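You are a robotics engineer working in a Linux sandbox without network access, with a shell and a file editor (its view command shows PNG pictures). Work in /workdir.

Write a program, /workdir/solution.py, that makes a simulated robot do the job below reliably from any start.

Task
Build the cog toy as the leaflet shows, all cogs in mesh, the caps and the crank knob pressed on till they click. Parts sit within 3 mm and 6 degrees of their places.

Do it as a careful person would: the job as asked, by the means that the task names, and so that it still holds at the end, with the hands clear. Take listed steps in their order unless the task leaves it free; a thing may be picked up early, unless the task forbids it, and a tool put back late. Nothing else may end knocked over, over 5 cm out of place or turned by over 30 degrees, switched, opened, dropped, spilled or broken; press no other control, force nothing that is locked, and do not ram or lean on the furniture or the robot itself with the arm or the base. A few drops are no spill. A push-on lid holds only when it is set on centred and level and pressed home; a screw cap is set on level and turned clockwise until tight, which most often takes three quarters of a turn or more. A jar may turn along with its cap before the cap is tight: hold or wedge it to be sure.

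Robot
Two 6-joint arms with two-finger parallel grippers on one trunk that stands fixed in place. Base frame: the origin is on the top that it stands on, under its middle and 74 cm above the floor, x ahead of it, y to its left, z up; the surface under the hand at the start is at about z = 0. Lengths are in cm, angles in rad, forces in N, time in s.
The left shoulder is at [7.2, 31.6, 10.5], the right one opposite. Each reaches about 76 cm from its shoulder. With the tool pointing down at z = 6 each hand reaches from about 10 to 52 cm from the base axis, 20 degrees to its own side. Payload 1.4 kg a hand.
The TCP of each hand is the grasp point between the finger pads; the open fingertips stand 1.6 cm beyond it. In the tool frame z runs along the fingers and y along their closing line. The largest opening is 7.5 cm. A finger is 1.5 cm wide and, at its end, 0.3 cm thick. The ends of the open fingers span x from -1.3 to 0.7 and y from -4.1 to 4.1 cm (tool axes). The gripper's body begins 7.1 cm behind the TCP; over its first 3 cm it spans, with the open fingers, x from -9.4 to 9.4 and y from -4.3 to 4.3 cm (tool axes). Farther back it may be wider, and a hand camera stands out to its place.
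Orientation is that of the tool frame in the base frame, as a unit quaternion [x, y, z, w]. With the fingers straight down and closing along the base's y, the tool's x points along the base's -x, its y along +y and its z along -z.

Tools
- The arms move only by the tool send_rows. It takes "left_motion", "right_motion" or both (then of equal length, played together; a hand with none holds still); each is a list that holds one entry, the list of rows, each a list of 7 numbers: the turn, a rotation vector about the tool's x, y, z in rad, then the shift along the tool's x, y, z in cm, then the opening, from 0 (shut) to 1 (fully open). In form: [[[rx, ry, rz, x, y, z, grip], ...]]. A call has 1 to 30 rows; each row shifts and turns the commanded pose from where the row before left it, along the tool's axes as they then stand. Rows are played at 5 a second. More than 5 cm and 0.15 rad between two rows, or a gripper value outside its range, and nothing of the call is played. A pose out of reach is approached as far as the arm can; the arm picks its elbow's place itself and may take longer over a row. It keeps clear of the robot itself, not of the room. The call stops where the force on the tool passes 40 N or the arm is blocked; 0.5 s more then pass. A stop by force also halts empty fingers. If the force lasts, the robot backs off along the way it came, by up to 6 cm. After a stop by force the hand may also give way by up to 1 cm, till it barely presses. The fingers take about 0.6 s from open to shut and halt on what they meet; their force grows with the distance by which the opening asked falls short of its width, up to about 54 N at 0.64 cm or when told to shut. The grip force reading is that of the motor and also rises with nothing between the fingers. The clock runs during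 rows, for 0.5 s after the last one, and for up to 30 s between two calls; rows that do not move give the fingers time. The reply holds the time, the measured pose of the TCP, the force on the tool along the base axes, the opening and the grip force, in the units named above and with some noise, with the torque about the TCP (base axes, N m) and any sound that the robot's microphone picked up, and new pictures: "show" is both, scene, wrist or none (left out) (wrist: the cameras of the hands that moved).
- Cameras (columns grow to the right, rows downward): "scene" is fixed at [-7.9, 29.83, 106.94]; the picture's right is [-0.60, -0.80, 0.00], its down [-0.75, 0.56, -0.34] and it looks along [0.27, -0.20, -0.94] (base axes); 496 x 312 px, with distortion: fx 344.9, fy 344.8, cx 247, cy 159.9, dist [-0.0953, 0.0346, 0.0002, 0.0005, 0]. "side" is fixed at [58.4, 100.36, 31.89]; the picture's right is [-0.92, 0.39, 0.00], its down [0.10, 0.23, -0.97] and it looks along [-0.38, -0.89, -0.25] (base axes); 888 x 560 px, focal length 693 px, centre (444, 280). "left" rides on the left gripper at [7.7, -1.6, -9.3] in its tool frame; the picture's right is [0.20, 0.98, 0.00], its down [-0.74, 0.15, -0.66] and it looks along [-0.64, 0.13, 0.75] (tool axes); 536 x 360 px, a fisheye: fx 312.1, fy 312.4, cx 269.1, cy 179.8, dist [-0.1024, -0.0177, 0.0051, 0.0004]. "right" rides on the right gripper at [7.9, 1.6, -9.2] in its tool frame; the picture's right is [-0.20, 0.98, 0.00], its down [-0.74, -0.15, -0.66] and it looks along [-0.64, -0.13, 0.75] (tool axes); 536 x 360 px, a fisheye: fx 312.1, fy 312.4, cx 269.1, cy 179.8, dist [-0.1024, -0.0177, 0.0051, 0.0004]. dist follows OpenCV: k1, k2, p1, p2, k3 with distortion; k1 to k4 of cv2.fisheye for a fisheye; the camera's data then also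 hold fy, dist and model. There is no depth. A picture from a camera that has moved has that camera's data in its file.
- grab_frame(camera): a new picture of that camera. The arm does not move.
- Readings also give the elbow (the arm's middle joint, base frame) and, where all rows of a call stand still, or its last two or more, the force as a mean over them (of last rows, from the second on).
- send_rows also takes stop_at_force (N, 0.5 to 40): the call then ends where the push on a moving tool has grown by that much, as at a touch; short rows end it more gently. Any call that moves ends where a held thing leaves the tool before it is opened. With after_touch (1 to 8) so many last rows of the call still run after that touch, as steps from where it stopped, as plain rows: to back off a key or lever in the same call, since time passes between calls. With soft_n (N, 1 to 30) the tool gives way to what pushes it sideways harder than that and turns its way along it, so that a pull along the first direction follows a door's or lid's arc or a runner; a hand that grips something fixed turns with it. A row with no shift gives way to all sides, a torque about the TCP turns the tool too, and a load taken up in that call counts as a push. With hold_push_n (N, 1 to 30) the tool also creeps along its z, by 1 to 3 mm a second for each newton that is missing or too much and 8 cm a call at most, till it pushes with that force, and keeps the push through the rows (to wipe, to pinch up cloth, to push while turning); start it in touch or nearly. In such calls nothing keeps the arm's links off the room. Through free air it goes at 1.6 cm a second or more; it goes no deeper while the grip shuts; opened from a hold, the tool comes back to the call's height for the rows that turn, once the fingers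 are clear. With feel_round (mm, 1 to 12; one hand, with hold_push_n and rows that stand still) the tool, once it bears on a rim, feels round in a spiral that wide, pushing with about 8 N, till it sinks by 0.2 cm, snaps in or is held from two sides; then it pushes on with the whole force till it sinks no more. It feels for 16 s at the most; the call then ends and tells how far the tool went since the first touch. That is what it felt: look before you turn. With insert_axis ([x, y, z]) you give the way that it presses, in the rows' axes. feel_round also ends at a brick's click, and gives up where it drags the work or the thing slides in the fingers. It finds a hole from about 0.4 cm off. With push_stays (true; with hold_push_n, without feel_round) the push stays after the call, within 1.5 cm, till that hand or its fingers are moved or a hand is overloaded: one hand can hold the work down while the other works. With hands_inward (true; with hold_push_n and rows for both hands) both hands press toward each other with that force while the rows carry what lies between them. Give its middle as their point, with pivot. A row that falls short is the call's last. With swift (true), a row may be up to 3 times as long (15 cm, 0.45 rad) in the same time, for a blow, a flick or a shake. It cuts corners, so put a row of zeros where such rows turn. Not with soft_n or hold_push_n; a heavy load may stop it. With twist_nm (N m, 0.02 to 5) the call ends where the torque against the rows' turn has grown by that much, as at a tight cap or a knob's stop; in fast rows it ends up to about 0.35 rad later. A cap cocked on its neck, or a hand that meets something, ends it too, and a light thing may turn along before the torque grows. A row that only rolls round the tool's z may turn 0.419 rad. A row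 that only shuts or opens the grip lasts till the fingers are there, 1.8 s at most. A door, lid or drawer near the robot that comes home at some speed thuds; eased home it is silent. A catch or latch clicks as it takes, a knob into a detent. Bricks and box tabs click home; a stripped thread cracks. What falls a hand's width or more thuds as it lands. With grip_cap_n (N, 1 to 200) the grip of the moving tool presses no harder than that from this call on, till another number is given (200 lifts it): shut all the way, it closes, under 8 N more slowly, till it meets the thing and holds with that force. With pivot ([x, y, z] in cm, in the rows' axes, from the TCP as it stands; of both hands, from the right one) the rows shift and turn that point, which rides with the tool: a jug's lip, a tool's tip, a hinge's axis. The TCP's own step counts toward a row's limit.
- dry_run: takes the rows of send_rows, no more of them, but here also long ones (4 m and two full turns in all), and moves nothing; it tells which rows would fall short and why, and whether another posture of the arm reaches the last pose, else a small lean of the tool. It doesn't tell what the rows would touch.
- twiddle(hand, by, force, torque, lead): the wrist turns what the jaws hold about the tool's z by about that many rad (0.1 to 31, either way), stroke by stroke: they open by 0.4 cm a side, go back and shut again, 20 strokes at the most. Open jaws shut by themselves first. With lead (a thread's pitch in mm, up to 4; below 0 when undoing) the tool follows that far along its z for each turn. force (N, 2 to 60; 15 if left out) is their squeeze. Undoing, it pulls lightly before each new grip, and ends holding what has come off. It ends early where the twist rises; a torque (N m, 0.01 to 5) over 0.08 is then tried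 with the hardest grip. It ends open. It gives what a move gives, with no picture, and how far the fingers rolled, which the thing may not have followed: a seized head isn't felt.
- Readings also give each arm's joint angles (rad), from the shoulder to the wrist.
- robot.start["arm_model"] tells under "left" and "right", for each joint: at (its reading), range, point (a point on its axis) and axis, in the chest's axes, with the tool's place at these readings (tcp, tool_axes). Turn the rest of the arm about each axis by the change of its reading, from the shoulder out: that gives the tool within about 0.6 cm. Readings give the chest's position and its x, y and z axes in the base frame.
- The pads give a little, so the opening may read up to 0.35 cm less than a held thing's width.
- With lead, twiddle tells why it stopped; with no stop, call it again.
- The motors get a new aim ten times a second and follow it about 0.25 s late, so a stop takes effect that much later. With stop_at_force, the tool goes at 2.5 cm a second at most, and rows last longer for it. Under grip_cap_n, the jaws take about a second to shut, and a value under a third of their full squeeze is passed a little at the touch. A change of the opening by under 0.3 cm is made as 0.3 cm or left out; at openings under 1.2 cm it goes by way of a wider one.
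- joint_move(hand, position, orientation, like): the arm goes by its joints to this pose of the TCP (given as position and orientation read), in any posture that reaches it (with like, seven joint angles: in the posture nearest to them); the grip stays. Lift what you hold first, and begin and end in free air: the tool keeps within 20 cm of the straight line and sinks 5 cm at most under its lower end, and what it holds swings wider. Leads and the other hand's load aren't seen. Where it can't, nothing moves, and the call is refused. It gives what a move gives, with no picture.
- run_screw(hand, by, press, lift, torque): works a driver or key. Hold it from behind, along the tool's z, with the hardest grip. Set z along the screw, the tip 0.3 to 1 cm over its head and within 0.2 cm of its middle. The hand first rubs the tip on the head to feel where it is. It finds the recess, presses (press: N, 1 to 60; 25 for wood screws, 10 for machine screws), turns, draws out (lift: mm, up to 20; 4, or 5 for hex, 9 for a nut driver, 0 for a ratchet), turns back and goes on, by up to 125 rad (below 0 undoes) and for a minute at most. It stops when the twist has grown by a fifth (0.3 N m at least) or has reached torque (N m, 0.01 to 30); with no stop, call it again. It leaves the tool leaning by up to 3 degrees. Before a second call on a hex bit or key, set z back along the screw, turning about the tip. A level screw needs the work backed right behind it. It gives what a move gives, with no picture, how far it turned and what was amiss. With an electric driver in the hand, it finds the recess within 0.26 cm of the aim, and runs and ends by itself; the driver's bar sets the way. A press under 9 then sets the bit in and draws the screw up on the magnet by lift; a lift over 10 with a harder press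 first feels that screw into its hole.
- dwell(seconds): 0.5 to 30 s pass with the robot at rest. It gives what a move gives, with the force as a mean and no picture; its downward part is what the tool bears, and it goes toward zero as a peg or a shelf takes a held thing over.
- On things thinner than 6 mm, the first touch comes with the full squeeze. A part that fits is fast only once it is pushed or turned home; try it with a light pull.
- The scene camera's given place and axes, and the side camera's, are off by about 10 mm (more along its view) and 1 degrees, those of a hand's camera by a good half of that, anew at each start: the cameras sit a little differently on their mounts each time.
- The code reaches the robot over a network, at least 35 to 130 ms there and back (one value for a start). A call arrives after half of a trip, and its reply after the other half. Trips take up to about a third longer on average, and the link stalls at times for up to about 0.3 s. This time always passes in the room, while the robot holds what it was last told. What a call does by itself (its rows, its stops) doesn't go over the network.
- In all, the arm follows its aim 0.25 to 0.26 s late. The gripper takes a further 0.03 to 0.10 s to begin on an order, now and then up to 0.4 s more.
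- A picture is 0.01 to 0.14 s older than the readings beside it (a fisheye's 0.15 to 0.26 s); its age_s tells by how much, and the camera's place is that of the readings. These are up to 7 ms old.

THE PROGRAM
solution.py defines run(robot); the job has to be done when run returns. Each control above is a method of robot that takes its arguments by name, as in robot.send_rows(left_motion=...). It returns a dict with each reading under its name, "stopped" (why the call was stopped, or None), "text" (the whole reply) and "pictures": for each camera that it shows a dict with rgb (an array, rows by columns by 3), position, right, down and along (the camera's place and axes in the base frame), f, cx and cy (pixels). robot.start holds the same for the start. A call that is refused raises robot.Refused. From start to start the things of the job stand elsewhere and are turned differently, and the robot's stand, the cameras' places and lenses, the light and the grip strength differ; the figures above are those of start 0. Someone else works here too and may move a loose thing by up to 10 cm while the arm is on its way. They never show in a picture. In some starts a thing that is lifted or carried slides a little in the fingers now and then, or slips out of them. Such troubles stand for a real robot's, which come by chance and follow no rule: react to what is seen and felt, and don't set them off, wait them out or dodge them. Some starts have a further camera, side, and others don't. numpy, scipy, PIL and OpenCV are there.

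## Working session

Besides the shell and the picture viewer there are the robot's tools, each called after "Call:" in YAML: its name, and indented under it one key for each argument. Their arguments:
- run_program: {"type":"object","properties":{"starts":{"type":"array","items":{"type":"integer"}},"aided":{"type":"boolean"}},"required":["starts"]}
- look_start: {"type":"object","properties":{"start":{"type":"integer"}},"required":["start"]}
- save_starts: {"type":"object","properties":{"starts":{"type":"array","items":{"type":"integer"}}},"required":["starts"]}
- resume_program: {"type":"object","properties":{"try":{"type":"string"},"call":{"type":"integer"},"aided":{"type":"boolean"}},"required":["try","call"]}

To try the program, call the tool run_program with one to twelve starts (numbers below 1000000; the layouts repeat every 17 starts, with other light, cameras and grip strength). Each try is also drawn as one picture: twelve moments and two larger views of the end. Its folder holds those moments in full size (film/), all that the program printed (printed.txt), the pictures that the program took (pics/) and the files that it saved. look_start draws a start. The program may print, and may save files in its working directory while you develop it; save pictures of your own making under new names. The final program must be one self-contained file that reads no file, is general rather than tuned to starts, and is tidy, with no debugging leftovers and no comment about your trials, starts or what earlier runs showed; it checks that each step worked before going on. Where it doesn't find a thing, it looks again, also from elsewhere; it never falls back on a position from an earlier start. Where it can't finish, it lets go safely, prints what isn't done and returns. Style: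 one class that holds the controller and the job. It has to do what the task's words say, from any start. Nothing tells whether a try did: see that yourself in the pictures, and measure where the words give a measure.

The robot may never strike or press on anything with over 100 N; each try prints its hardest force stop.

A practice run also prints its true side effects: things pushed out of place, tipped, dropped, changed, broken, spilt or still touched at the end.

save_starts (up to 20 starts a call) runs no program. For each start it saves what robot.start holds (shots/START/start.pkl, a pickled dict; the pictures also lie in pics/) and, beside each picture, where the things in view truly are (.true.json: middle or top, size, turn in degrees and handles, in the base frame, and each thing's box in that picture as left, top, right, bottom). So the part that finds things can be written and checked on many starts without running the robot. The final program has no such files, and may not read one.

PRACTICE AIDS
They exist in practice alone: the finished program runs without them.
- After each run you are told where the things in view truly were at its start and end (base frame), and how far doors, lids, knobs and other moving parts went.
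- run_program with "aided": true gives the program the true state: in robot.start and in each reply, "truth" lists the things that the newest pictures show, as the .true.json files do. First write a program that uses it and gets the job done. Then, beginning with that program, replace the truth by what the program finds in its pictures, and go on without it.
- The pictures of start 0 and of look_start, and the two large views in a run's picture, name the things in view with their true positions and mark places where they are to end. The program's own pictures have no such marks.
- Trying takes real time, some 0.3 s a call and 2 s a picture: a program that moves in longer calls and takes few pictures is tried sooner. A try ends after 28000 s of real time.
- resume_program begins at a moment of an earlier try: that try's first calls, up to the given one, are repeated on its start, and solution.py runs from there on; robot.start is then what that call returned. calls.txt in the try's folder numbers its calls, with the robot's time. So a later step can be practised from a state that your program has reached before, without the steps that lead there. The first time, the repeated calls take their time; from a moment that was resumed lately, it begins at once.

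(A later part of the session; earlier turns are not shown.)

View /workdir/v/a.png

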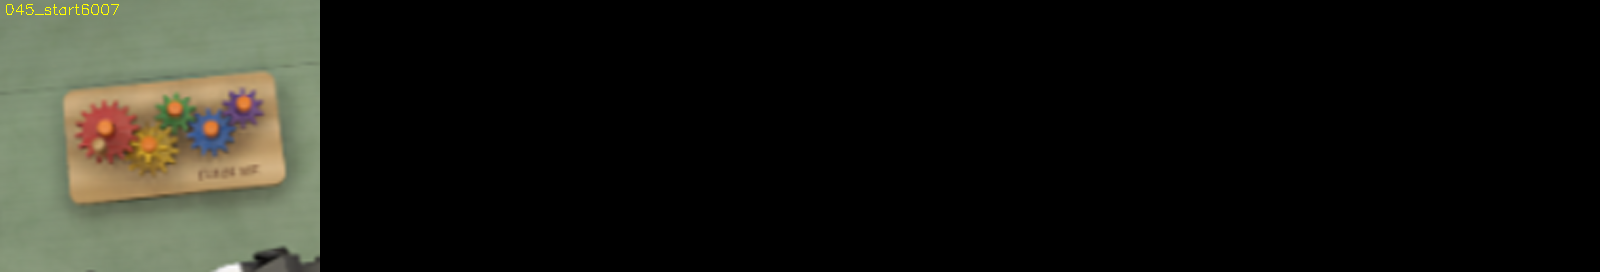

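```bash
cd /workdir; sed -n 1,140p solution.py
```

```text
"""Builds the cog toy of the leaflet with two arms and their hand cameras.

The hand cameras survey the table; the same pictures calibrate the arms. Each part is then
measured from close by, picked, measured again in the fingers together with the board, put on
its axle and checked. Lengths are in cm, angles in rad, poses are 4 x 4 matrices.
"""
from contextlib import suppress
from itertools import product
from types import SimpleNamespace as Record

import cv2
import numpy as np
from numpy.linalg import inv, norm
from scipy.spatial.transform import Rotation

DEG = np.pi / 180

# The arm: the offset before each joint, the joint axes, and the TCP beyond the last joint.
LINKS = np.array([(0, 0, 10.51), (2, 0, 0), (0, 0, 26.4), (-6, 0, 24.5), (0, 0, 7.35), (0, 0, 0)])
AXES = np.eye(3)[[2, 1, 1, 1, 0, 2]]
TCP = np.array([4.4, 0, 16.7])
FULL_OPENING = 7.5
# Which of the seven readings are these joints, and what they read at zero.
JOINTS, JOINT_ZERO = [0, 1, 3, 4, 5, 6], np.array([0, 0, 0, 0, np.pi / 2, 0])
# What the readings do not tell, as a mean and a spread: joint offsets, the camera's mount,
# sag per N m of gravity, and backlash.
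ERROR_MEAN = np.array([[0] * 6, [0] * 6, [0, .06, .07, .35, 2, 0], [-.15, 0, 0, 0, 0, -.04]]) * DEG
ERROR_SPREAD = np.array([[1.5, 1.5, 1.5, 3, 3, 3], [30, 30, 30, .7, .7, .7],
                         [.01, .1, .15, .4, .8, .8], [.1, .05, .03, .05, .1, .1]]) * DEG
STAND_SPREAD = np.array([1, 1, 1, .015, .015, .015])
# A finger's corners in the tool frame, level by level, with y counted from its pad.
FINGER = np.array([[(.7, 0, 1.6), (.7, .3, 1.6), (-.6, .3, 1.6), (-.6, 0, 1.6)],
                   [(.7, 0, -1.3), (.7, .75, -1.3), (-3.5, .9, -1.3), (-3.5, 0, -1.3)],
                   [(.8, 0, -4.8), (.8, 2.4, -4.8), (-5.8, 2.3, -3.1), (-5.8, 0, -3.1)],
                   [(.8, 0, -6.8), (.8, 2.5, -6.8), (-9.8, 2.5, -3.5), (-9.8, 0, -3.5)]])
# Roughly what the robot keeps apart, as balls with their radius last: those on a finger, the
# right hand and the wrist from those on the base, the arm's first joint and its second.
FINGER_BALLS = np.array([(-.6, 0, -.6, 1.3), (-.6, 1.8, -5.8, 1.6)])
HAND_BALLS = np.array([(-5.7, 0, -8.5, 5.7), (8.7, 1.9, -12, 2.7), (3.3, 1.6, -10.2, 1.5)])
WRIST_BALLS = np.array([(-11.4, 0, 6.3, 4.4), (3.5, 0, 6.8, 5.5)])
BODY_BALLS = [np.array([(-1.1, 0, 1.1, 6.9), (-15.2, 0, 4.3, 13.3), (-1.4, 0, 8.1, 3.5),
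                        (-4.4, 0, 17.2, 2.8), (-9.7, 0, 28.7, 2.5)]),
              np.array([(7.8, 0, -5.3, 1.1), (1.4, 0, -.9, 5.3)]),
              np.array([(-1.4, 0, 5.8, 4.8), (-.5, 0, 10.9, 3.4)])]
PARKED_RADIUS = 5.3

# The point between the pads that holds a part, and the tilts of the hand to choose from: for a
# grasp, for one by a cog's rim, and at most over the board.
PAD = np.array([.08, 0, 1.15])
TILTS = np.array([-25, -18, -10, 0, 10, 20, 30, 37, 44]) * DEG
RIM_TILTS = np.array([-20, -10, 0, 44, 48]) * DEG
STEEPEST = 32 * DEG
# The height for crossing the table, that for a look before a grasp, and how far a part is raked.
TRANSIT, HOVER, RAKE = 12.5, 3.5, 2.5
# What a plan is charged for setting a part down on the way, and for each time that it has failed.
RELAY, SETBACK = 2., 4.5
# The most moves and seconds to spend on one step.
MOVES, PATIENCE = 100, 1400.
UP = np.array([0, 0, 1.])
# The map of heights: its cell, its corner and its rows and columns.
CELL, MAP_CORNER, MAP_SIZE = .25, np.array([-20, -90]), (720, 440)

# The toy. Axles: place on the board and height of the top.
BOARD = Record(length=29.6, width=16., corner=1.5, height=1.98)
AXLES = np.array([(-8.832, .802, 7.5), (-3.305, -1.777, 6.5), (.628, 2.897, 6.),
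                  (5.213, -.32, 6.), (9.965, 2.649, 6.)])
AXLE_RADIUS = .49
BORE = .535
HUB_RADIUS = 1.26
DISC = 1.18
PINION = Record(teeth=8, foot=1.5)
PIN = Record(offset=2.75, radius=.37, height=.95)
TOOTH = ((-.552, .325), (0, .281), (.388, .133))
THREE_TEETH = 3.6
# Width is where the fingers hold a part, and tips how high above its foot they end.
KINDS = {
    'short spacer': Record(colour='white', radius=1., height=.9, teeth=0, width=2., tips=.12),
    'tall spacer': Record(colour='black', radius=1., height=2.4, teeth=0, width=2., tips=1.),
    'cap': Record(colour='orange', radius=1.04, height=1.5, teeth=0, width=2.08, tips=.4),
    'knob': Record(colour='wood', radius=.9, height=4., teeth=0, width=1.8, tips=2.4),
    'red cog': Record(colour='red', radius=4.4, height=2.2, teeth=16, width=2.52, tips=1.36),
    'yellow cog': Record(colour='yellow', radius=3.9, height=2.7, teeth=14, width=4.78, tips=1.5),
    'green cog': Record(colour='green', radius=2.9, height=2.2, teeth=10, width=2.52, tips=1.36),
    'blue cog': Record(colour='blue', radius=3.4, height=2.2, teeth=12, width=2.52, tips=1.36),
    'purple cog': Record(colour='purple', radius=2.9, height=2.2, teeth=10, width=2.52, tips=1.36),
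}
PRESSED = ('cap', 'knob')
POSTURES = ('upright', 'lying', 'inverted')
# The leaflet's steps: the part, its axle and the height at which it ends.
SEAT = BOARD.height + .9
STEPS = [Record(kind=kind, axle=axle, height=height) for kind, axle, height in (
    [('short spacer', axle, BOARD.height) for axle in (1, 2, 3, 4)]
    + [('tall spacer', 0, BOARD.height), ('green cog', 2, SEAT), ('yellow cog', 1, SEAT),
       ('blue cog', 3, SEAT), ('purple cog', 4, SEAT), ('red cog', 0, BOARD.height + 2.4)]
    + [('cap', axle, AXLES[axle, 2] - .85) for axle in range(5)]
    + [('knob', 0, BOARD.height + 2.4 + DISC)])]
# The cog that each one meshes with when it is put on, and that one's teeth at its level.
MATES = {'yellow cog': ('green cog', 10), 'blue cog': ('green cog', 10),
         'purple cog': ('blue cog', 12), 'red cog': ('yellow cog', PINION.teeth)}
LEAFLET = Record(width=42., lean=27 * DEG, wall=18.)

# Hand poses that between them show the whole table: bearing, reach, height, tilt and roll.
SURVEY = [(-70, 19, 14, 5, -50), (-30, 20, 14, 10, -50), (-10, 20, 14, 20, -50),
          (20, 20, 14, 20, -50), (30, 24, 14, 20, -50), (50, 24, 14, 0, -80), (40, 20, 14, 0, 50),
          (40, 20, 14, 0, 80), (30, 24, 14, 0, 50), (-10, 20, 14, 20, 50), (-40, 19, 14, 5, 80)]

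# Colours as log red/green, log blue/green and log brightness, each relative to the table.
PALETTE = [('table', 0, 0, 0), ('table', 0, .04, -.45), ('white', .11, .12, .3),
           ('white', .17, .13, -.15), ('black', .08, .08, -1.15), ('black', .17, .18, -.65),
           ('wood', .31, -.15, .15),
           ('wood', .41, -.24, -.45), ('wood', .17, -.1, .3), ('orange', .67, -.52, -.1),
           ('orange', .8, -.65, -.6), ('orange', .55, -.34, 0),
           ('red', .9, .07, -.45), ('red', 1.2, 0, -1.1), ('yellow', .34, -.7, 0),
           ('yellow', .45, -1.2, -.6), ('green', -.33, -.3, -.35), ('green', -.55, -.55, -.9),
           ('blue', -.27, .6, -.5), ('purple', .47, .72, -.7)]
COLOURS = ['hidden'] + sorted({entry[0] for entry in PALETTE})


# ---------------------------------------------------------------- poses and the arm's geometry

def pose(shift=(0, 0, 0), turn=(0, 0, 0)):
    """Poses from shifts and rotation vectors, singly or stacked."""
    shift, turn = np.broadcast_arrays(np.array(shift, float), np.array(turn, float))
    out = np.zeros(shift.shape[:-1] + (4, 4))
    matrices = Rotation.from_rotvec(turn.reshape(-1, 3).copy()).as_matrix()
    out[..., :3, :3] = matrices.reshape(shift.shape + (3,))
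    out[..., :3, 3] = shift
    out[..., 3, 3] = 1
    return out


def about(axis, angle):
    """A turn about the axis 'x', 'y' or 'z'."""
    return pose(turn=np.multiply.outer(angle, np.eye(3)['xyz'.index(axis)]))


def grid(xs, ys):
    """Spots on the ground at all pairs of these coordinates."""
    return np.stack(np.meshgrid(xs, ys, 0., indexing='ij'), -1).reshape(-1, 3)
```

Call:
run_program:
  starts: [7001,7002,7003,7004,7005,7006,7007,7008,7009,7010,7011,7012]

```text
start 7001: the program ran to its end; ended at 648 s after 436 calls; force stops 0; side effects: none; picture: runs/046_start7001/film.png
truly, at the start (base frame, cm): cog board middle [24.6, -16.0, 3.7], turned -86.0 degrees; red cog middle [15.1, -43.9, 1.1], turned 141.0 degrees; tall spacer middle [54.5, -1.8, 1.2], turned -69.0 degrees; yellow cog middle [0.6, -14.5, 1.4], turned 176.0 degrees; short spacer middle [24.5, 5.3, 0.5], turned 177.0 degrees; green cog middle [3.3, -56.8, 1.1], turned 105.0 degrees; short spacer middle [27.6, 13.1, 0.5], turned 27.0 degrees; blue cog middle [19.8, 15.1, 1.1], turned 35.0 degrees; short spacer middle [38.0, -25.9, 0.5], turned 71.0 degrees; purple cog middle [39.2, -60.1, 1.1], turned -139.0 degrees; short spacer middle [28.5, -50.6, 0.5], turned -151.0 degrees; axle cap middle [6.4, 14.9, 0.8], turned -158.0 degrees; axle cap middle [13.1, 23.9, 0.8], turned 41.0 degrees; axle cap middle [37.4, -18.7, 0.8], turned -120.0 degrees; axle cap middle [44.3, -30.9, 0.8], turned -165.0 degrees; axle cap middle [29.4, -55.0, 0.8], turned -125.0 degrees
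truly, at the end (base frame, cm): cog board middle [24.6, -16.0, 3.7], turned -86.0 degrees; red cog middle [24.9, -7.1, 5.5], turned -73.0 degrees; yellow cog middle [22.7, -12.8, 4.3], turned 16.0 degrees; short spacer middle [22.7, -12.8, 2.5], turned 166.0 degrees; green cog middle [27.6, -16.4, 4.0], turned -128.0 degrees; short spacer middle [24.6, -21.2, 2.5], turned 103.0 degrees; blue cog middle [24.7, -21.2, 4.0], turned 79.0 degrees; short spacer middle [27.6, -16.5, 2.5], turned 102.0 degrees; purple cog middle [27.9, -25.8, 4.0], turned -162.0 degrees; short spacer middle [27.9, -25.8, 2.5], turned -110.0 degrees; axle cap middle [24.7, -21.2, 5.9], turned 100.0 degrees; axle cap middle [27.9, -25.7, 5.9], turned -44.0 degrees; axle cap middle [24.9, -7.2, 7.4], turned -85.0 degrees; axle cap middle [27.6, -16.4, 5.9], turned -44.0 degrees; axle cap middle [22.7, -12.8, 6.4], turned -33.0 degrees; crank knob middle [25.7, -9.7, 7.6], turned -129.0 degrees
The cog toy is built.

start 7002: the program ran to its end; ended at 573 s after 392 calls; force stops 0; side effects: none; picture: runs/046_start7002/film.png
truly, at the start (base frame, cm): cog board middle [29.9, -13.1, 3.7], turned -90.0 degrees; red cog middle [24.6, -53.1, 1.1], turned 3.0 degrees; tall spacer middle [42.6, -3.1, 1.2], turned 119.0 degrees; yellow cog middle [36.2, 12.6, 1.4], turned 12.0 degrees; short spacer middle [37.2, 4.9, 0.5], turned 76.0 degrees; green cog middle [18.9, -36.5, 1.1], turned -176.0 degrees; short spacer middle [12.0, 17.6, 0.5], turned -137.0 degrees; blue cog middle [35.5, 34.5, 1.1], turned -99.0 degrees; short spacer middle [15.7, -12.2, 0.5], turned -33.0 degrees; purple cog middle [37.5, -40.7, 1.1], turned 178.0 degrees; short spacer middle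 [24.2, -30.5, 0.5], turned -10.0 degrees; axle cap middle [49.8, 20.0, 0.8], turned -54.0 degrees; axle cap middle [19.6, 22.3, 0.8], turned 169.0 degrees; axle cap middle [24.0, 10.8, 0.8], turned -152.0 degrees; axle cap middle [48.4, -30.2, 0.8], turned -175.0 degrees; axle cap middle [47.2, -26.0, 0.8], turned 98.0 degrees
truly, at the end (base frame, cm): cog board middle [29.9, -13.1, 3.7], turned -90.0 degrees; red cog middle [30.7, -4.2, 5.5], turned -17.0 degrees; tall spacer middle [30.7, -4.3, 3.2], turned 136.0 degrees; yellow cog middle [28.2, -9.8, 4.3], turned -22.0 degrees; short spacer middle [29.6, -18.2, 2.5], turned 61.0 degrees; green cog middle [32.8, -13.6, 4.0], turned -80.0 degrees; short spacer middle [32.6, -23.0, 2.5], turned -180.0 degrees; blue cog middle [29.6, -18.3, 4.0], turned 122.0 degrees; short spacer middle [28.1, -9.8, 2.5], turned -46.0 degrees; purple cog middle [32.5, -23.0, 4.0], turned -148.0 degrees; axle cap middle [32.6, -23.0, 5.9], turned -173.0 degrees; axle cap middle [29.6, -18.2, 5.9], turned 65.0 degrees; axle cap middle [32.8, -13.7, 5.9], turned -92.0 degrees; axle cap middle [28.2, -9.8, 6.4], turned -52.0 degrees; axle cap middle [30.7, -4.3, 7.4], turned 130.0 degrees; crank knob middle [33.3, -5.0, 7.6], turned -133.0 degrees
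The cog toy is built.

start 7003: the program ran to its end; ended at 619 s after 399 calls; force stops 0; side effects: none; picture: runs/046_start7003/film.png
truly, at the start (base frame, cm): cog board middle [20.0, 4.6, 3.7], turned -88.0 degrees; red cog middle [14.0, -18.8, 1.1], turned 16.0 degrees; tall spacer middle [33.5, 9.4, 1.2], turned -174.0 degrees; yellow cog middle [36.5, 20.1, 1.4], turned 98.0 degrees; short spacer middle [41.5, 7.4, 0.5], turned 55.0 degrees; green cog middle [26.0, -35.9, 1.1], turned -109.0 degrees; short spacer middle [45.0, 49.6, 0.5], turned -153.0 degrees; blue cog middle [29.2, 47.7, 1.1], turned 39.0 degrees; short spacer middle [27.3, -14.4, 0.5], turned 35.0 degrees; purple cog middle [46.0, -31.5, 1.1], turned -4.0 degrees; short spacer middle [35.3, -23.0, 0.5], turned 155.0 degrees; axle cap middle [22.5, 33.5, 0.8], turned -53.0 degrees; axle cap middle [36.1, 34.0, 0.8], turned -71.0 degrees; axle cap middle [42.2, 2.4, 0.8], turned -27.0 degrees; axle cap middle [48.2, 14.2, 0.8], turned 72.0 degrees; axle cap middle [31.6, -0.9, 0.8], turned 14.0 degrees
truly, at the end (base frame, cm): cog board middle [19.9, 4.6, 3.7], turned -88.0 degrees; red cog middle [20.4, 13.5, 5.5], turned -16.0 degrees; tall spacer middle [20.4, 13.5, 3.2], turned 175.0 degrees; yellow cog middle [18.0, 7.8, 4.3], turned 74.0 degrees; short spacer middle [19.8, -0.6, 2.5], turned 87.0 degrees; green cog middle [22.9, 4.1, 4.0], turned 38.0 degrees; short spacer middle [22.9, -5.2, 2.5], turned 119.0 degrees; blue cog middle [19.8, -0.6, 4.0], turned -93.0 degrees; short spacer middle [22.9, 4.1, 2.5], turned 109.0 degrees; purple cog middle [22.9, -5.2, 4.0], turned 42.0 degrees; short spacer middle [18.0, 7.9, 2.5], turned -69.0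 degrees; axle cap middle [18.1, 7.8, 6.4], turned -145.0 degrees; axle cap middle [20.5, 13.4, 7.4], turned -115.0 degrees; axle cap middle [19.8, -0.6, 5.9], turned -117.0 degrees; axle cap middle [22.9, -5.2, 5.9], turned 87.0 degrees; axle cap middle [22.9, 4.1, 5.9], turned 73.0 degrees
The cog toy is built.

start 7004: the program ran to its end; ended at 576 s after 386 calls; force stops 0; side effects: none; picture: runs/046_start7004/film.png
truly, at the start (base frame, cm): cog board middle [30.8, 21.1, 3.7], turned -82.0 degrees; red cog middle [16.3, -11.4, 1.1], turned 36.0 degrees; tall spacer middle [19.4, 59.5, 1.2], turned 150.0 degrees; yellow cog middle [13.2, 9.7, 1.4], turned 172.0 degrees; short spacer middle [49.7, 50.8, 0.5], turned -96.0 degrees; green cog middle [41.3, -0.9, 1.1], turned 9.0 degrees; short spacer middle [16.8, 18.0, 0.5], turned 142.0 degrees; blue cog middle [28.6, 45.5, 1.1], turned -111.0 degrees; short spacer middle [4.2, 8.7, 0.5], turned 146.0 degrees; purple cog middle [20.7, -23.9, 1.1], turned 122.0 degrees; short spacer middle [31.1, -30.2, 0.5], turned 15.0 degrees; axle cap middle [35.7, 58.7, 0.8], turned 93.0 degrees; axle cap middle [47.1, 38.9, 0.8], turned -16.0 degrees; axle cap middle [39.9, 46.3, 0.8], turned 10.0 degrees; axle cap middle [53.4, -18.2, 0.8], turned 172.0 degrees; axle cap middle [28.0, -14.8, 0.8], turned 52.0 degrees
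truly, at the end (base frame, cm): cog board middle [30.9, 21.1, 3.7], turned -82.0 degrees; red cog middle [30.5, 29.9, 5.5], turned 36.0 degrees; tall spacer middle [30.5, 29.9, 3.2], turned 96.0 degrees; yellow cog middle [28.7, 24.2, 4.3], turned -149.0 degrees; short spacer middle [31.2, 16.0, 2.5], turned 180.0 degrees; green cog middle [33.8, 20.9, 4.0], turned -68.0 degrees; short spacer middle [28.7, 24.1, 2.5], turned 148.0 degrees; blue cog middle [31.2, 15.9, 4.0], turned -173.0 degrees; short spacer middle [33.8, 20.9, 2.5], turned 137.0 degrees; purple cog middle [34.8, 11.7, 3.9], turned -29.0 degrees; short spacer middle [36.4, 12.7, 2.5], turned 67.0 degrees; axle cap middle [33.8, 20.9, 5.9], turned -34.0 degrees; axle cap middle [28.7, 24.2, 6.4], turned -113.0 degrees; axle cap middle [30.5, 30.0, 7.4], turned -12.0 degrees; axle cap middle [34.8, 11.7, 5.9], turned -152.0 degrees; axle cap middle [31.2, 16.0, 5.9], turned 45.0 degrees
The cog toy is built.

start 7005: the program ran to its end; ended at 627 s after 386 calls; force stops 0; side effects: none; picture: runs/046_start7005/film.png
truly, at the start (base frame, cm): cog board middle [26.5, -12.8, 3.7], turned -92.0 degrees; red cog middle [22.0, -36.6, 1.1], turned 11.0 degrees; tall spacer middle [9.5, 10.4, 1.2], turned -100.0 degrees; yellow cog middle [11.3, -3.6, 1.4], turned -73.0 degrees; short spacer middle [28.8, 13.9, 0.5], turned -50.0 degrees; green cog middle [32.9, -37.4, 1.1], turned -152.0 degrees; short spacer middle [42.7, -0.3, 0.5], turned -28.0 degrees; blue cog middle [33.8, 29.2, 1.1], turned 119.0 degrees; short spacer middle [41.0, -33.6, 0.5], turned 111.0 degrees; purple cog middle [53.6, -48.8, 1.1], turned -124.0 degrees; short spacer middle [49.1, -16.0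, 0.5], turned 61.0 degrees; axle cap middle [48.2, 8.2, 0.8], turned -8.0 degrees; axle cap middle [42.9, 11.3, 0.8], turned 0.0 degrees; axle cap middle [47.1, 29.4, 0.8], turned -46.0 degrees; axle cap middle [32.1, -47.1, 0.8], turned 165.0 degrees; axle cap middle [54.9, -39.6, 0.8], turned 4.0 degrees
truly, at the end (base frame, cm): cog board middle [26.5, -12.8, 3.7], turned -92.0 degrees; red cog middle [27.6, -4.1, 5.5], turned 108.0 degrees; tall spacer middle [27.6, -4.0, 3.2], turned 164.0 degrees; yellow cog middle [24.9, -9.5, 4.3], turned 44.0 degrees; short spacer middle [28.9, -22.8, 2.5], turned 145.0 degrees; green cog middle [29.4, -13.5, 4.0], turned -107.0 degrees; short spacer middle [26.1, -18.0, 2.5], turned -149.0 degrees; blue cog middle [26.0, -18.0, 4.0], turned 142.0 degrees; short spacer middle [24.9, -9.5, 2.5], turned 158.0 degrees; purple cog middle [28.8, -22.8, 4.0], turned -139.0 degrees; short spacer middle [29.4, -13.5, 2.5], turned -28.0 degrees; axle cap middle [28.9, -22.8, 5.9], turned -69.0 degrees; axle cap middle [24.9, -9.5, 6.4], turned -136.0 degrees; axle cap middle [29.4, -13.5, 5.9], turned -152.0 degrees; axle cap middle [27.6, -4.0, 7.4], turned -73.0 degrees; axle cap middle [26.1, -18.0, 5.9], turned -146.0 degrees
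The cog toy is built.

start 7006: the program ran to its end; ended at 642 s after 555 calls; force stops 0; side effects: none; picture: runs/046_start7006/film.png
truly, at the start (base frame, cm): cog board middle [22.9, -0.6, 3.7], turned -103.0 degrees; red cog middle [46.7, -36.4, 1.1], turned -103.0 degrees; tall spacer middle [8.8, 14.0, 1.2], turned -39.0 degrees; yellow cog middle [40.3, 9.1, 1.4], turned -106.0 degrees; short spacer middle [38.9, 36.5, 0.5], turned -115.0 degrees; green cog middle [39.4, -24.8, 1.1], turned 0.0 degrees; short spacer middle [11.9, 23.5, 0.5], turned 74.0 degrees; blue cog middle [18.1, 41.3, 1.1], turned 75.0 degrees; short spacer middle [14.3, -29.1, 0.5], turned 34.0 degrees; purple cog middle [47.1, -6.9, 1.1], turned -62.0 degrees; short spacer middle [35.9, -31.2, 0.5], turned 150.0 degrees; axle cap middle [37.7, 30.8, 0.8], turned 150.0 degrees; axle cap middle [18.8, 23.6, 0.8], turned 91.0 degrees; axle cap middle [37.6, 22.6, 0.8], turned 176.0 degrees; axle cap middle [35.1, -38.7, 0.8], turned 165.0 degrees; axle cap middle [19.2, -20.4, 0.8], turned -146.0 degrees
truly, at the end (base frame, cm): cog board middle [22.9, -0.6, 3.7], turned -103.0 degrees; red cog middle [25.6, 7.8, 5.5], turned -80.0 degrees; tall spacer middle [25.7, 7.8, 3.2], turned -22.0 degrees; yellow cog middle [21.9, 3.0, 4.3], turned -159.0 degrees; short spacer middle [21.9, 3.0, 2.5], turned 173.0 degrees; green cog middle [25.6, -1.8, 4.0], turned 42.0 degrees; short spacer middle [21.4, -5.6, 2.5], turned -88.0 degrees; blue cog middle [21.5, -5.6, 4.0], turned -3.0 degrees; short spacer middle [23.3, -10.9, 2.5], turned 80.0 degrees; purple cog middle [23.3, -10.8, 4.0], turned 47.0 degrees; short spacer middle [25.6, -1.8, 2.5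], turned -147.0 degrees; axle cap middle [21.9, 3.0, 6.4], turned 92.0 degrees; axle cap middle [23.3, -10.9, 5.9], turned 109.0 degrees; axle cap middle [25.6, 7.8, 7.4], turned 149.0 degrees; axle cap middle [21.5, -5.6, 5.9], turned -117.0 degrees; axle cap middle [25.6, -1.9, 5.9], turned -100.0 degrees
The cog toy is built.

start 7007: the program ran to its end; ended at 517 s after 352 calls; force stops 0; side effects: none; picture: runs/046_start7007/film.png
truly, at the start (base frame, cm): cog board middle [28.8, 19.7, 3.7], turned -88.0 degrees; red cog middle [18.7, -3.3, 1.1], turned -100.0 degrees; tall spacer middle [19.6, 48.5, 1.2], turned 132.0 degrees; yellow cog middle [44.8, 30.1, 1.4], turned 127.0 degrees; short spacer middle [36.7, 58.8, 0.5], turned 144.0 degrees; green cog middle [12.6, -16.7, 1.1], turned 49.0 degrees; short spacer middle [37.5, 52.6, 0.5], turned 180.0 degrees; blue cog middle [8.0, 44.8, 1.1], turned -14.0 degrees; short spacer middle [39.4, -0.2, 0.5], turned 115.0 degrees; purple cog middle [51.3, -11.3, 1.1], turned -170.0 degrees; short spacer middle [12.8, 18.2, 0.5], turned -161.0 degrees; axle cap middle [44.9, 40.5, 0.8], turned 120.0 degrees; axle cap middle [8.8, 55.1, 0.8], turned -174.0 degrees; axle cap middle [25.8, 52.1, 0.8], turned 178.0 degrees; axle cap middle [29.4, -7.7, 0.8], turned -26.0 degrees; axle cap middle [40.9, 9.8, 0.8], turned 137.0 degrees
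truly, at the end (base frame, cm): cog board middle [28.8, 19.7, 3.7], turned -88.0 degrees; red cog middle [29.3, 28.6, 5.5], turned -41.0 degrees; tall spacer middle [29.3, 28.6, 3.2], turned 87.0 degrees; yellow cog middle [26.9, 23.0, 4.3], turned 170.0 degrees; short spacer middle [31.6, 19.2, 2.5], turned -5.0 degrees; green cog middle [31.7, 19.2, 4.0], turned 84.0 degrees; short spacer middle [31.7, 9.8, 2.5], turned 107.0 degrees; blue cog middle [28.6, 14.5, 4.0], turned -162.0 degrees; purple cog middle [31.7, 9.9, 4.0], turned -128.0 degrees; short spacer middle [26.9, 23.0, 2.5], turned -158.0 degrees; axle cap middle [28.6, 14.5, 5.9], turned 18.0 degrees; axle cap middle [26.9, 23.0, 6.4], turned 84.0 degrees; axle cap middle [29.3, 28.6, 7.4], turned 132.0 degrees; axle cap middle [31.7, 9.9, 5.9], turned -101.0 degrees; axle cap middle [31.7, 19.2, 5.9], turned 91.0 degrees; crank knob middle [31.3, 26.8, 7.6], turned 63.0 degrees
The cog toy is built.

start 7008: the program ran to its end; ended at 713 s after 462 calls; force stops 0; side effects: none; picture: runs/046_start7008/film.png
truly, at the start (base frame, cm): cog board middle [29.9, -13.5, 3.7], turned -90.0 degrees; red cog middle [14.3, -17.0, 1.1], turned -83.0 degrees; tall spacer middle [38.7, 14.7, 1.2], turned -175.0 degrees; yellow cog middle [34.6, 29.7, 1.4], turned -29.0 degrees; short spacer middle [40.1, 10.0, 0.5], turned -73.0 degrees; green cog middle [25.0, -52.8, 1.1], turned 26.0 degrees; short spacer middle [35.7, 5.4, 0.5], turned -39.0 degrees; blue cog middle [25.5, 14.6, 1.1], turned -29.0 degrees; short spacer middle [34.7, -33.4, 0.5], turned 160.0 degrees; purple cog middle [18.8, -36.3, 1.1], turned 144.0 degrees; short spacer middle [53.7, -43.0, 0.5],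 turned 63.0 degrees; axle cap middle [44.1, 15.0, 0.8], turned -173.0 degrees; axle cap middle [18.0, -2.5, 0.8], turned -49.0 degrees; axle cap middle [17.8, 22.9, 0.8], turned -82.0 degrees; axle cap middle [34.7, -37.6, 0.8], turned 63.0 degrees; axle cap middle [46.3, -30.1, 0.8], turned 99.0 degrees
truly, at the end (base frame, cm): cog board middle [29.9, -13.5, 3.7], turned -90.0 degrees; red cog middle [30.7, -4.7, 5.5], turned 129.0 degrees; tall spacer middle [30.6, -4.7, 3.2], turned 156.0 degrees; yellow cog middle [28.1, -10.2, 4.3], turned -130.0 degrees; short spacer middle [32.7, -23.4, 2.5], turned -114.0 degrees; green cog middle [32.8, -14.0, 4.0], turned 106.0 degrees; short spacer middle [32.7, -14.1, 2.5], turned 58.0 degrees; blue cog middle [29.6, -18.7, 4.0], turned 84.0 degrees; short spacer middle [28.1, -10.2, 2.5], turned 175.0 degrees; purple cog middle [32.6, -23.4, 4.0], turned -134.0 degrees; short spacer middle [29.6, -18.7, 2.5], turned -58.0 degrees; axle cap middle [32.6, -23.4, 5.9], turned 158.0 degrees; axle cap middle [28.1, -10.2, 6.4], turned -93.0 degrees; axle cap middle [29.6, -18.7, 5.9], turned 174.0 degrees; axle cap middle [30.6, -4.7, 7.4], turned -175.0 degrees; axle cap middle [32.8, -14.1, 5.9], turned 176.0 degrees
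The cog toy is built.

start 7009: the program ran to its end; ended at 654 s after 438 calls; force stops 0; side effects: none; picture: runs/046_start7009/film.png
truly, at the start (base frame, cm): cog board middle [33.1, -11.7, 3.7], turned -92.0 degrees; red cog middle [21.9, -41.1, 1.1], turned -97.0 degrees; tall spacer middle [7.4, -8.1, 1.2], turned 75.0 degrees; yellow cog middle [25.1, 19.9, 1.4], turned 14.0 degrees; short spacer middle [49.8, -13.1, 0.5], turned -124.0 degrees; green cog middle [23.2, -58.0, 1.1], turned 75.0 degrees; short spacer middle [36.2, 34.6, 0.5], turned -158.0 degrees; blue cog middle [39.9, 15.9, 1.1], turned 111.0 degrees; short spacer middle [44.7, -25.1, 0.5], turned 152.0 degrees; purple cog middle [53.2, -52.7, 1.1], turned 73.0 degrees; short spacer middle [31.3, -30.5, 0.5], turned -41.0 degrees; axle cap middle [47.7, 4.0, 0.8], turned 16.0 degrees; axle cap middle [37.5, 23.6, 0.8], turned -109.0 degrees; axle cap middle [26.1, 28.1, 0.8], turned 66.0 degrees; axle cap middle [11.4, -16.0, 0.8], turned -138.0 degrees; axle cap middle [46.7, -56.0, 0.8], turned 22.0 degrees
truly, at the end (base frame, cm): cog board middle [33.1, -11.7, 3.7], turned -92.0 degrees; red cog middle [34.2, -2.9, 5.5], turned -10.0 degrees; tall spacer middle [34.3, -2.9, 3.2], turned 59.0 degrees; yellow cog middle [31.4, -8.4, 4.3], turned -85.0 degrees; short spacer middle [36.0, -12.5, 2.5], turned -19.0 degrees; green cog middle [36.0, -12.5, 4.0], turned 107.0 degrees; short spacer middle [35.3, -21.8, 2.5], turned 50.0 degrees; blue cog middle [32.6, -16.8, 4.0], turned 21.0 degrees; short spacer middle [32.6, -16.9, 2.5], turned -172.0 degrees; purple cog middle [35.4, -21.7, 4.0], turned 112.0 degrees; short spacer middle [31.4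, -8.3, 2.5], turned 4.0 degrees; axle cap middle [35.3, -21.7, 5.9], turned -106.0 degrees; axle cap middle [34.2, -3.0, 7.4], turned -139.0 degrees; axle cap middle [32.6, -16.9, 5.9], turned -24.0 degrees; axle cap middle [31.4, -8.4, 6.4], turned -153.0 degrees; axle cap middle [35.9, -12.4, 5.9], turned -117.0 degrees
The cog toy is built.

start 7010: the program ran to its end; ended at 670 s after 432 calls; force stops 0; side effects: none; picture: runs/046_start7010/film.png
truly, at the start (base frame, cm): cog board middle [37.0, -15.9, 3.7], turned -45.0 degrees; red cog middle [66.0, -43.9, 1.1], turned 162.0 degrees; tall spacer middle [44.6, -1.2, 1.2], turned -92.0 degrees; yellow cog middle [12.4, -6.3, 1.4], turned 157.0 degrees; short spacer middle [7.6, 7.2, 0.5], turned 19.0 degrees; green cog middle [55.4, -50.9, 1.1], turned 169.0 degrees; short spacer middle [21.8, 6.6, 0.5], turned -47.0 degrees; blue cog middle [15.2, 23.6, 1.1], turned -148.0 degrees; short spacer middle [42.7, -49.0, 0.5], turned 161.0 degrees; purple cog middle [40.9, -38.9, 1.1], turned 60.0 degrees; short spacer middle [58.6, -31.1, 0.5], turned -82.0 degrees; axle cap middle [37.6, 5.1, 0.8], turned -7.0 degrees; axle cap middle [37.0, 15.2, 0.8], turned -63.0 degrees; axle cap middle [28.5, 12.0, 0.8], turned -48.0 degrees; axle cap middle [67.5, -24.6, 0.8], turned -83.0 degrees; axle cap middle [52.4, -26.0, 0.8], turned 124.0 degrees
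truly, at the end (base frame, cm): cog board middle [37.0, -15.9, 3.7], turned -45.0 degrees; red cog middle [31.4, -9.1, 5.5], turned -121.0 degrees; tall spacer middle [31.3, -9.1, 3.2], turned 165.0 degrees; yellow cog middle [33.4, -14.8, 4.3], turned 103.0 degrees; short spacer middle [40.4, -19.8, 2.5], turned 33.0 degrees; green cog middle [39.5, -14.3, 4.0], turned -6.0 degrees; short spacer middle [33.4, -14.9, 2.5], turned -93.0 degrees; blue cog middle [40.5, -19.8, 4.0], turned -125.0 degrees; short spacer middle [39.5, -14.3, 2.5], turned -155.0 degrees; purple cog middle [45.9, -21.0, 4.0], turned 177.0 degrees; axle cap middle [31.3, -9.1, 7.4], turned -114.0 degrees; axle cap middle [40.5, -19.8, 5.9], turned -80.0 degrees; axle cap middle [39.5, -14.3, 5.9], turned -169.0 degrees; axle cap middle [45.9, -21.0, 5.9], turned 6.0 degrees; axle cap middle [33.4, -14.8, 6.4], turned -118.0 degrees; crank knob middle [29.9, -11.4, 7.6], turned 95.0 degrees
The cog toy is built.

start 7011: the program ran to its end; ended at 598 s after 381 calls; force stops 0; side effects: none; picture: runs/046_start7011/film.png
truly, at the start (base frame, cm): cog board middle [26.2, -1.2, 3.7], turned -179.0 degrees; red cog middle [18.9, -23.7, 1.1], turned 62.0 degrees; tall spacer middle [15.1, 17.1, 1.2], turned -99.0 degrees; yellow cog middle [3.4, 14.7, 1.4], turned -151.0 degrees; short spacer middle [51.0, 22.3, 0.5], turned 55.0 degrees; green cog middle [59.9, -29.3, 1.1], turned 157.0 degrees; short spacer middle [36.4, 27.9, 0.5], turned -33.0 degrees; blue cog middle [31.7, 14.3, 1.1], turned 144.0 degrees; short spacer middle [44.0, -17.6, 0.5], turned 61.0 degrees; purple cog middle [24.5, -45.2, 1.1], turned 0.0 degrees; short spacer middle [29.3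, -14.7, 0.5], turned -170.0 degrees; axle cap middle [44.7, -4.7, 0.8], turned 147.0 degrees; axle cap middle [41.8, 14.5, 0.8], turned 7.0 degrees; axle cap middle [46.0, 9.3, 0.8], turned -100.0 degrees; axle cap middle [49.0, -0.6, 0.8], turned -15.0 degrees; axle cap middle [34.1, -40.5, 0.8], turned -115.0 degrees
truly, at the end (base frame, cm): cog board middle [26.4, -1.0, 3.7], turned 180.0 degrees; red cog middle [35.1, -1.9, 5.5], turned -95.0 degrees; tall spacer middle [35.2, -1.8, 3.2], turned -129.0 degrees; yellow cog middle [29.7, 0.8, 4.3], turned -142.0 degrees; short spacer middle [16.5, -3.6, 2.5], turned -74.0 degrees; green cog middle [25.7, -3.9, 4.0], turned -130.0 degrees; short spacer middle [29.6, 0.7, 2.5], turned -88.0 degrees; blue cog middle [21.2, -0.7, 4.0], turned 117.0 degrees; short spacer middle [21.2, -0.7, 2.5], turned 108.0 degrees; purple cog middle [16.4, -3.6, 4.0], turned 94.0 degrees; short spacer middle [25.8, -3.9, 2.5], turned -156.0 degrees; axle cap middle [21.2, -0.7, 5.9], turned -93.0 degrees; axle cap middle [35.2, -1.8, 7.4], turned 81.0 degrees; axle cap middle [29.6, 0.7, 6.4], turned -40.0 degrees; axle cap middle [16.4, -3.6, 5.9], turned -89.0 degrees; axle cap middle [25.7, -3.9, 5.9], turned -40.0 degrees
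The cog toy is built.

start 7012: the program ran to its end; ended at 722 s after 444 calls; force stops 0; side effects: none; picture: runs/046_start7012/film.png
truly, at the start (base frame, cm): cog board middle [29.3, -8.5, 3.7], turned -91.0 degrees; red cog middle [30.7, -31.0, 1.1], turned -89.0 degrees; tall spacer middle [37.7, 12.4, 1.2], turned -70.0 degrees; yellow cog middle [22.2, 14.6, 1.4], turned -79.0 degrees; short spacer middle [46.0, 9.2, 0.5], turned 131.0 degrees; green cog middle [40.4, -45.2, 1.1], turned 23.0 degrees; short spacer middle [39.2, 20.8, 0.5], turned -136.0 degrees; blue cog middle [26.7, 29.8, 1.1], turned 63.0 degrees; short spacer middle [39.7, -28.3, 0.5], turned -37.0 degrees; purple cog middle [47.6, -28.1, 1.1], turned 119.0 degrees; short spacer middle [20.0, -29.8, 0.5], turned -110.0 degrees; axle cap middle [8.2, 0.5, 0.8], turned -146.0 degrees; axle cap middle [47.6, 19.0, 0.8], turned -53.0 degrees; axle cap middle [17.5, 7.1, 0.8], turned -85.0 degrees; axle cap middle [42.1, -38.1, 0.8], turned -83.0 degrees; axle cap middle [43.2, -18.9, 0.8], turned 153.0 degrees
truly, at the end (base frame, cm): cog board middle [29.3, -8.5, 3.7], turned -91.0 degrees; red cog middle [30.3, 0.3, 5.5], turned 21.0 degrees; tall spacer middle [30.4, 0.3, 3.2], turned -9.0 degrees; yellow cog middle [27.6, -5.2, 4.3], turned 39.0 degrees; short spacer middle [31.7, -18.5, 2.5], turned 25.0 degrees; green cog middle [32.1, -9.2, 4.0], turned 80.0 degrees; short spacer middle [28.8, -13.7, 2.5], turned 14.0 degrees; blue cog middle [28.9, -13.7, 4.0], turned -133.0 degrees; short spacer middle [27.6, -5.1, 2.5], turned 28.0 degrees; purple cog middle [31.7, -18.5, 4.0], turned 46.0 degrees; short spacer middle [32.2, -9.2, 2.5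], turned -36.0 degrees; axle cap middle [31.7, -18.4, 5.9], turned -24.0 degrees; axle cap middle [28.9, -13.6, 5.9], turned 54.0 degrees; axle cap middle [30.3, 0.3, 7.4], turned 18.0 degrees; axle cap middle [32.2, -9.2, 5.9], turned -61.0 degrees; axle cap middle [27.6, -5.1, 6.4], turned -163.0 degrees
The cog toy is built.
```

```bash
cd /workdir; d=runs/046_start7004; ls $d $d/film; ls $d/pics | wc -l; ls $d/pics | grep png | tr '\n' ' ' | cut -c1-2500; grep -v "dry_run\|send_rows" $d/calls.txt; cat $d/printed.txt
```

```text
runs/046_start7004:
calls.txt
film
film.png
pics
printed.txt
solution.py

runs/046_start7004/film:
00_0s.png
01_26s.png
02_62s.png
03_84s.png
04_107s.png
05_134s.png
06_190s.png
07_239s.png
08_298s.png
09_369s.png
10_486s.png
11_576s.png
152
000_left.png 000_right.png 000_scene.png 000_side.png 002_left.png 005_left.png 007_left.png 009_left.png 012_left.png 014_left.png 016_left.png 019_left.png 021_left.png 023_left.png 026_left.png 028_right.png 031_right.png 033_right.png 035_right.png 038_right.png 040_right.png 042_right.png 045_right.png 047_right.png 049_right.png 052_right.png 056_left.png 064_left.png 073_left.png 078_left.png 087_left.png 095_left.png 099_left.png 110_left.png 117_left.png 123_right.png 131_right.png 143_right.png 149_left.png 151_left.png 155_left.png 163_left.png 170_left.png 173_left.png 182_left.png 192_left.png 193_left.png 196_left.png 205_left.png 214_left.png 219_left.png 227_left.png 234_left.png 240_right.png 248_right.png 255_right.png 261_left.png 268_left.png 278_left.png 280_left.png 288_left.png 301_left.png 309_left.png 322_left.png 329_left.png 341_left.png 348_left.png 361_right.png 368_right.png 379_right.png 385_right.png 388_right.png 397_right.png 403_right.png 412_left.png 421_left.png 
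The cog toy is built.
```

View /workdir/runs/046_start7004/film.png

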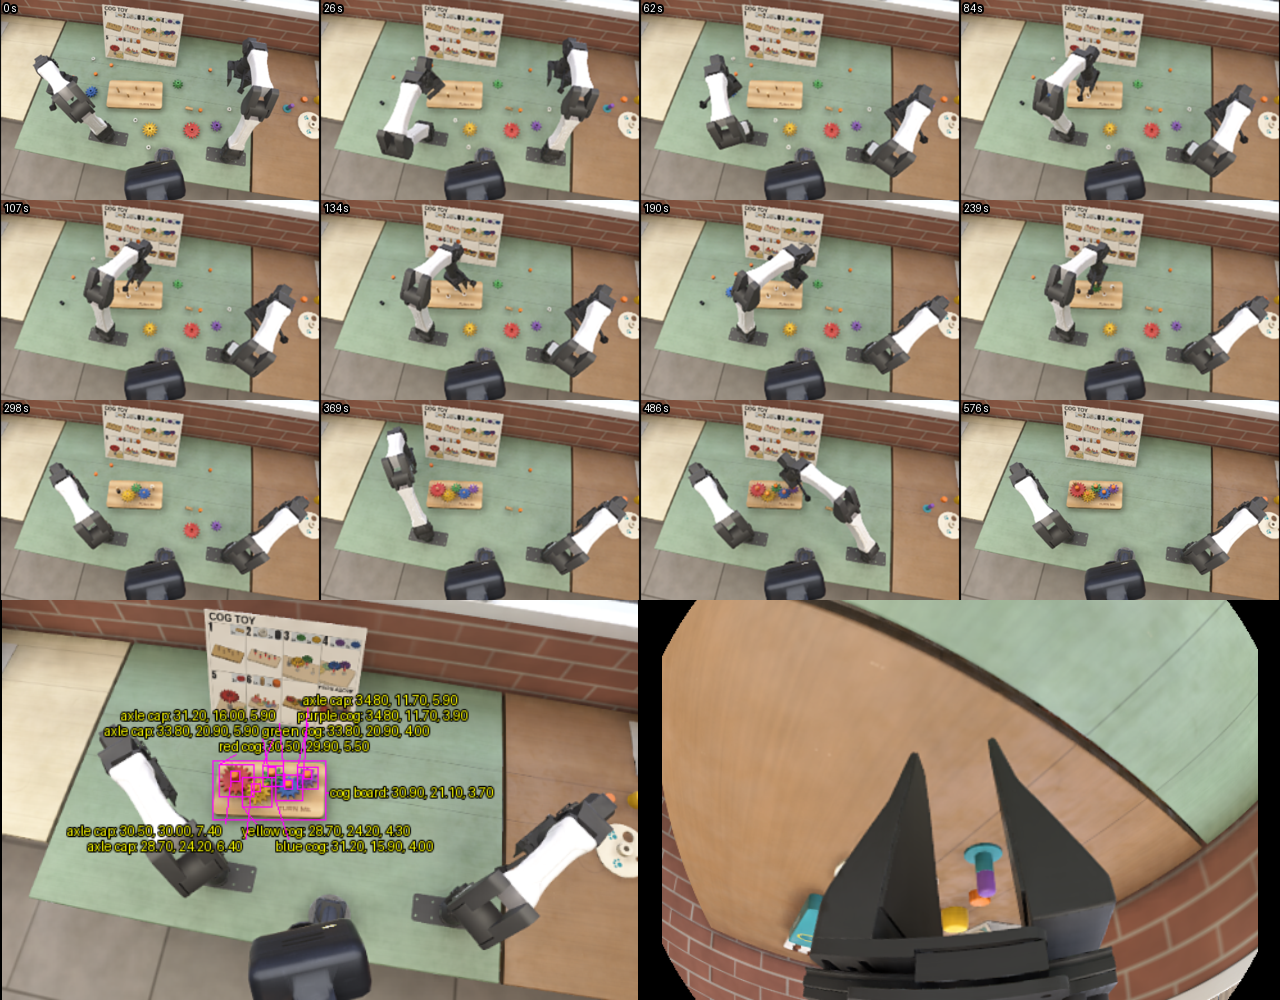

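```bash
cd /workdir; grep -n "    def " src/c_2job.py src/c_1look.py src/b_ctrl.py | awk -F'def ' '{split($1,a,":"); printf "%s:%s %s | ", substr(a[1],5,3),a[2], substr($2,1,index($2,"(")-1)}'; wc -l src/*.py
```

```text
c_2:5 rim_grasps | c_2:15 grasps | c_2:37 effort | c_2:60 setbacks | c_2:70 lift_for | c_2:74 holds | c_2:115 plans | c_2:137 seats | c_2:152 span | c_2:157 plan_fitting | c_2:162 free_spots | c_2:177 rests | c_2:189 route | c_2:220 choose | c_2:236 covered | c_2:243 way_out | c_2:250 plan_raking | c_2:269 measure_loose | c_2:289 pick | c_2:316 rake | c_2:337 measure_held | c_2:362 let_go | c_2:374 put_down | c_2:393 find_pin | c_2:403 line_up | c_2:427 press_home | c_2:429 on_peg | c_2:443 slide_on | c_2:445 above | c_2:459 bring_home | c_2:475 put_on | c_2:502 sits | c_2:510 count_loose | c_2:513 fell_into_place | c_2:526 lookouts | c_2:542 follow_board | c_2:553 search | c_2:574 back_off | c_2:587 advance | c_2:616 build | c_2:638 set_aside | c_2:653 finish | c_2:663 run | c_1:4 snapshot | c_1:20 develop | c_1:38 look | c_1:41 find_fingertips | c_1:58 find_furniture | c_1:61 pattern | c_1:80 toy | c_1:85 carried | c_1:89 fit_slab | c_1:95 fit_toy | c_1:102 find_board | c_1:104 pattern | c_1:137 fit_seated | c_1:144 locate_board | c_1:173 fitted_parts | c_1:176 loose_parts | c_1:180 add_part | c_1:187 forget | c_1:192 fit_part | c_1:211 on_bare_board | c_1:218 blobs | c_1:251 evidence | c_1:264 identify | c_1:300 trace_knob | c_1:334 votes | c_1:365 best_twin | c_1:373 take_sighting | c_1:380 register | c_1:402 drop_doubles | c_1:413 part_at | c_1:422 sweep | c_1:432 survey | c_1:456 views_agree | c_1:464 get_bearings | c_1:474 views_of | b_c:6 __init__ | b_c:18 start_afresh | b_c:29 new_hand | b_c:38 take_readings | b_c:53 bend | b_c:58 true_pose | b_c:62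 tool | b_c:67 angles_for | b_c:74 camera_of | b_c:81 in_hand_pixels | b_c:85 note | b_c:92 calibrate | b_c:113 fingertip_terms | b_c:119 sighting_terms | b_c:140 map_furniture | b_c:161 heights | b_c:175 room | b_c:191 leeway | b_c:199 rows | b_c:206 reaches | b_c:214 play_rows | b_c:236 joint_path | b_c:246 stance | b_c:251 overhead | b_c:264 ways | b_c:276 travel | b_c:306 glide | b_c:322 close_in | b_c:332 sink | b_c:341 feel | b_c:346 press | b_c:355 set_grip | b_c:359 park | b_c:367 log | b_c:370 log_reply |    654 src/a_base.py
   373 src/b_ctrl.py
   496 src/c_1look.py
   672 src/c_2job.py
    24 src/m_again.py
    26 src/m_dry.py
    38 src/m_flip.py
     6 src/m_main.py
    17 src/m_resume.py
    32 src/m_stress.py
    37 src/m_stress2.py
    38 src/m_stress3.py
    38 src/m_stress4.py
    48 src/z_dev.py
  2499 total
```

```bash
cd /workdir; python - <<'E'
import cv2,numpy as np
d='runs/046_start7004/pics/'
names=['064_left','073_left','087_left','095_left','110_left','117_left','149_left','151_left','155_left','163_left','170_left','173_left']
ims=[]
for n in names:
    im=cv2.imread(d+n+'.png');cv2.putText(im,n,(4,18),0,.6,(0,255,255));ims.append(im)
cv2.imwrite('v/a.png',np.vstack([np.hstack(ims[i:i+3]) for i in range(0,12,3)]))
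E
```

```text
(no output)
```

View /workdir/v/a.png

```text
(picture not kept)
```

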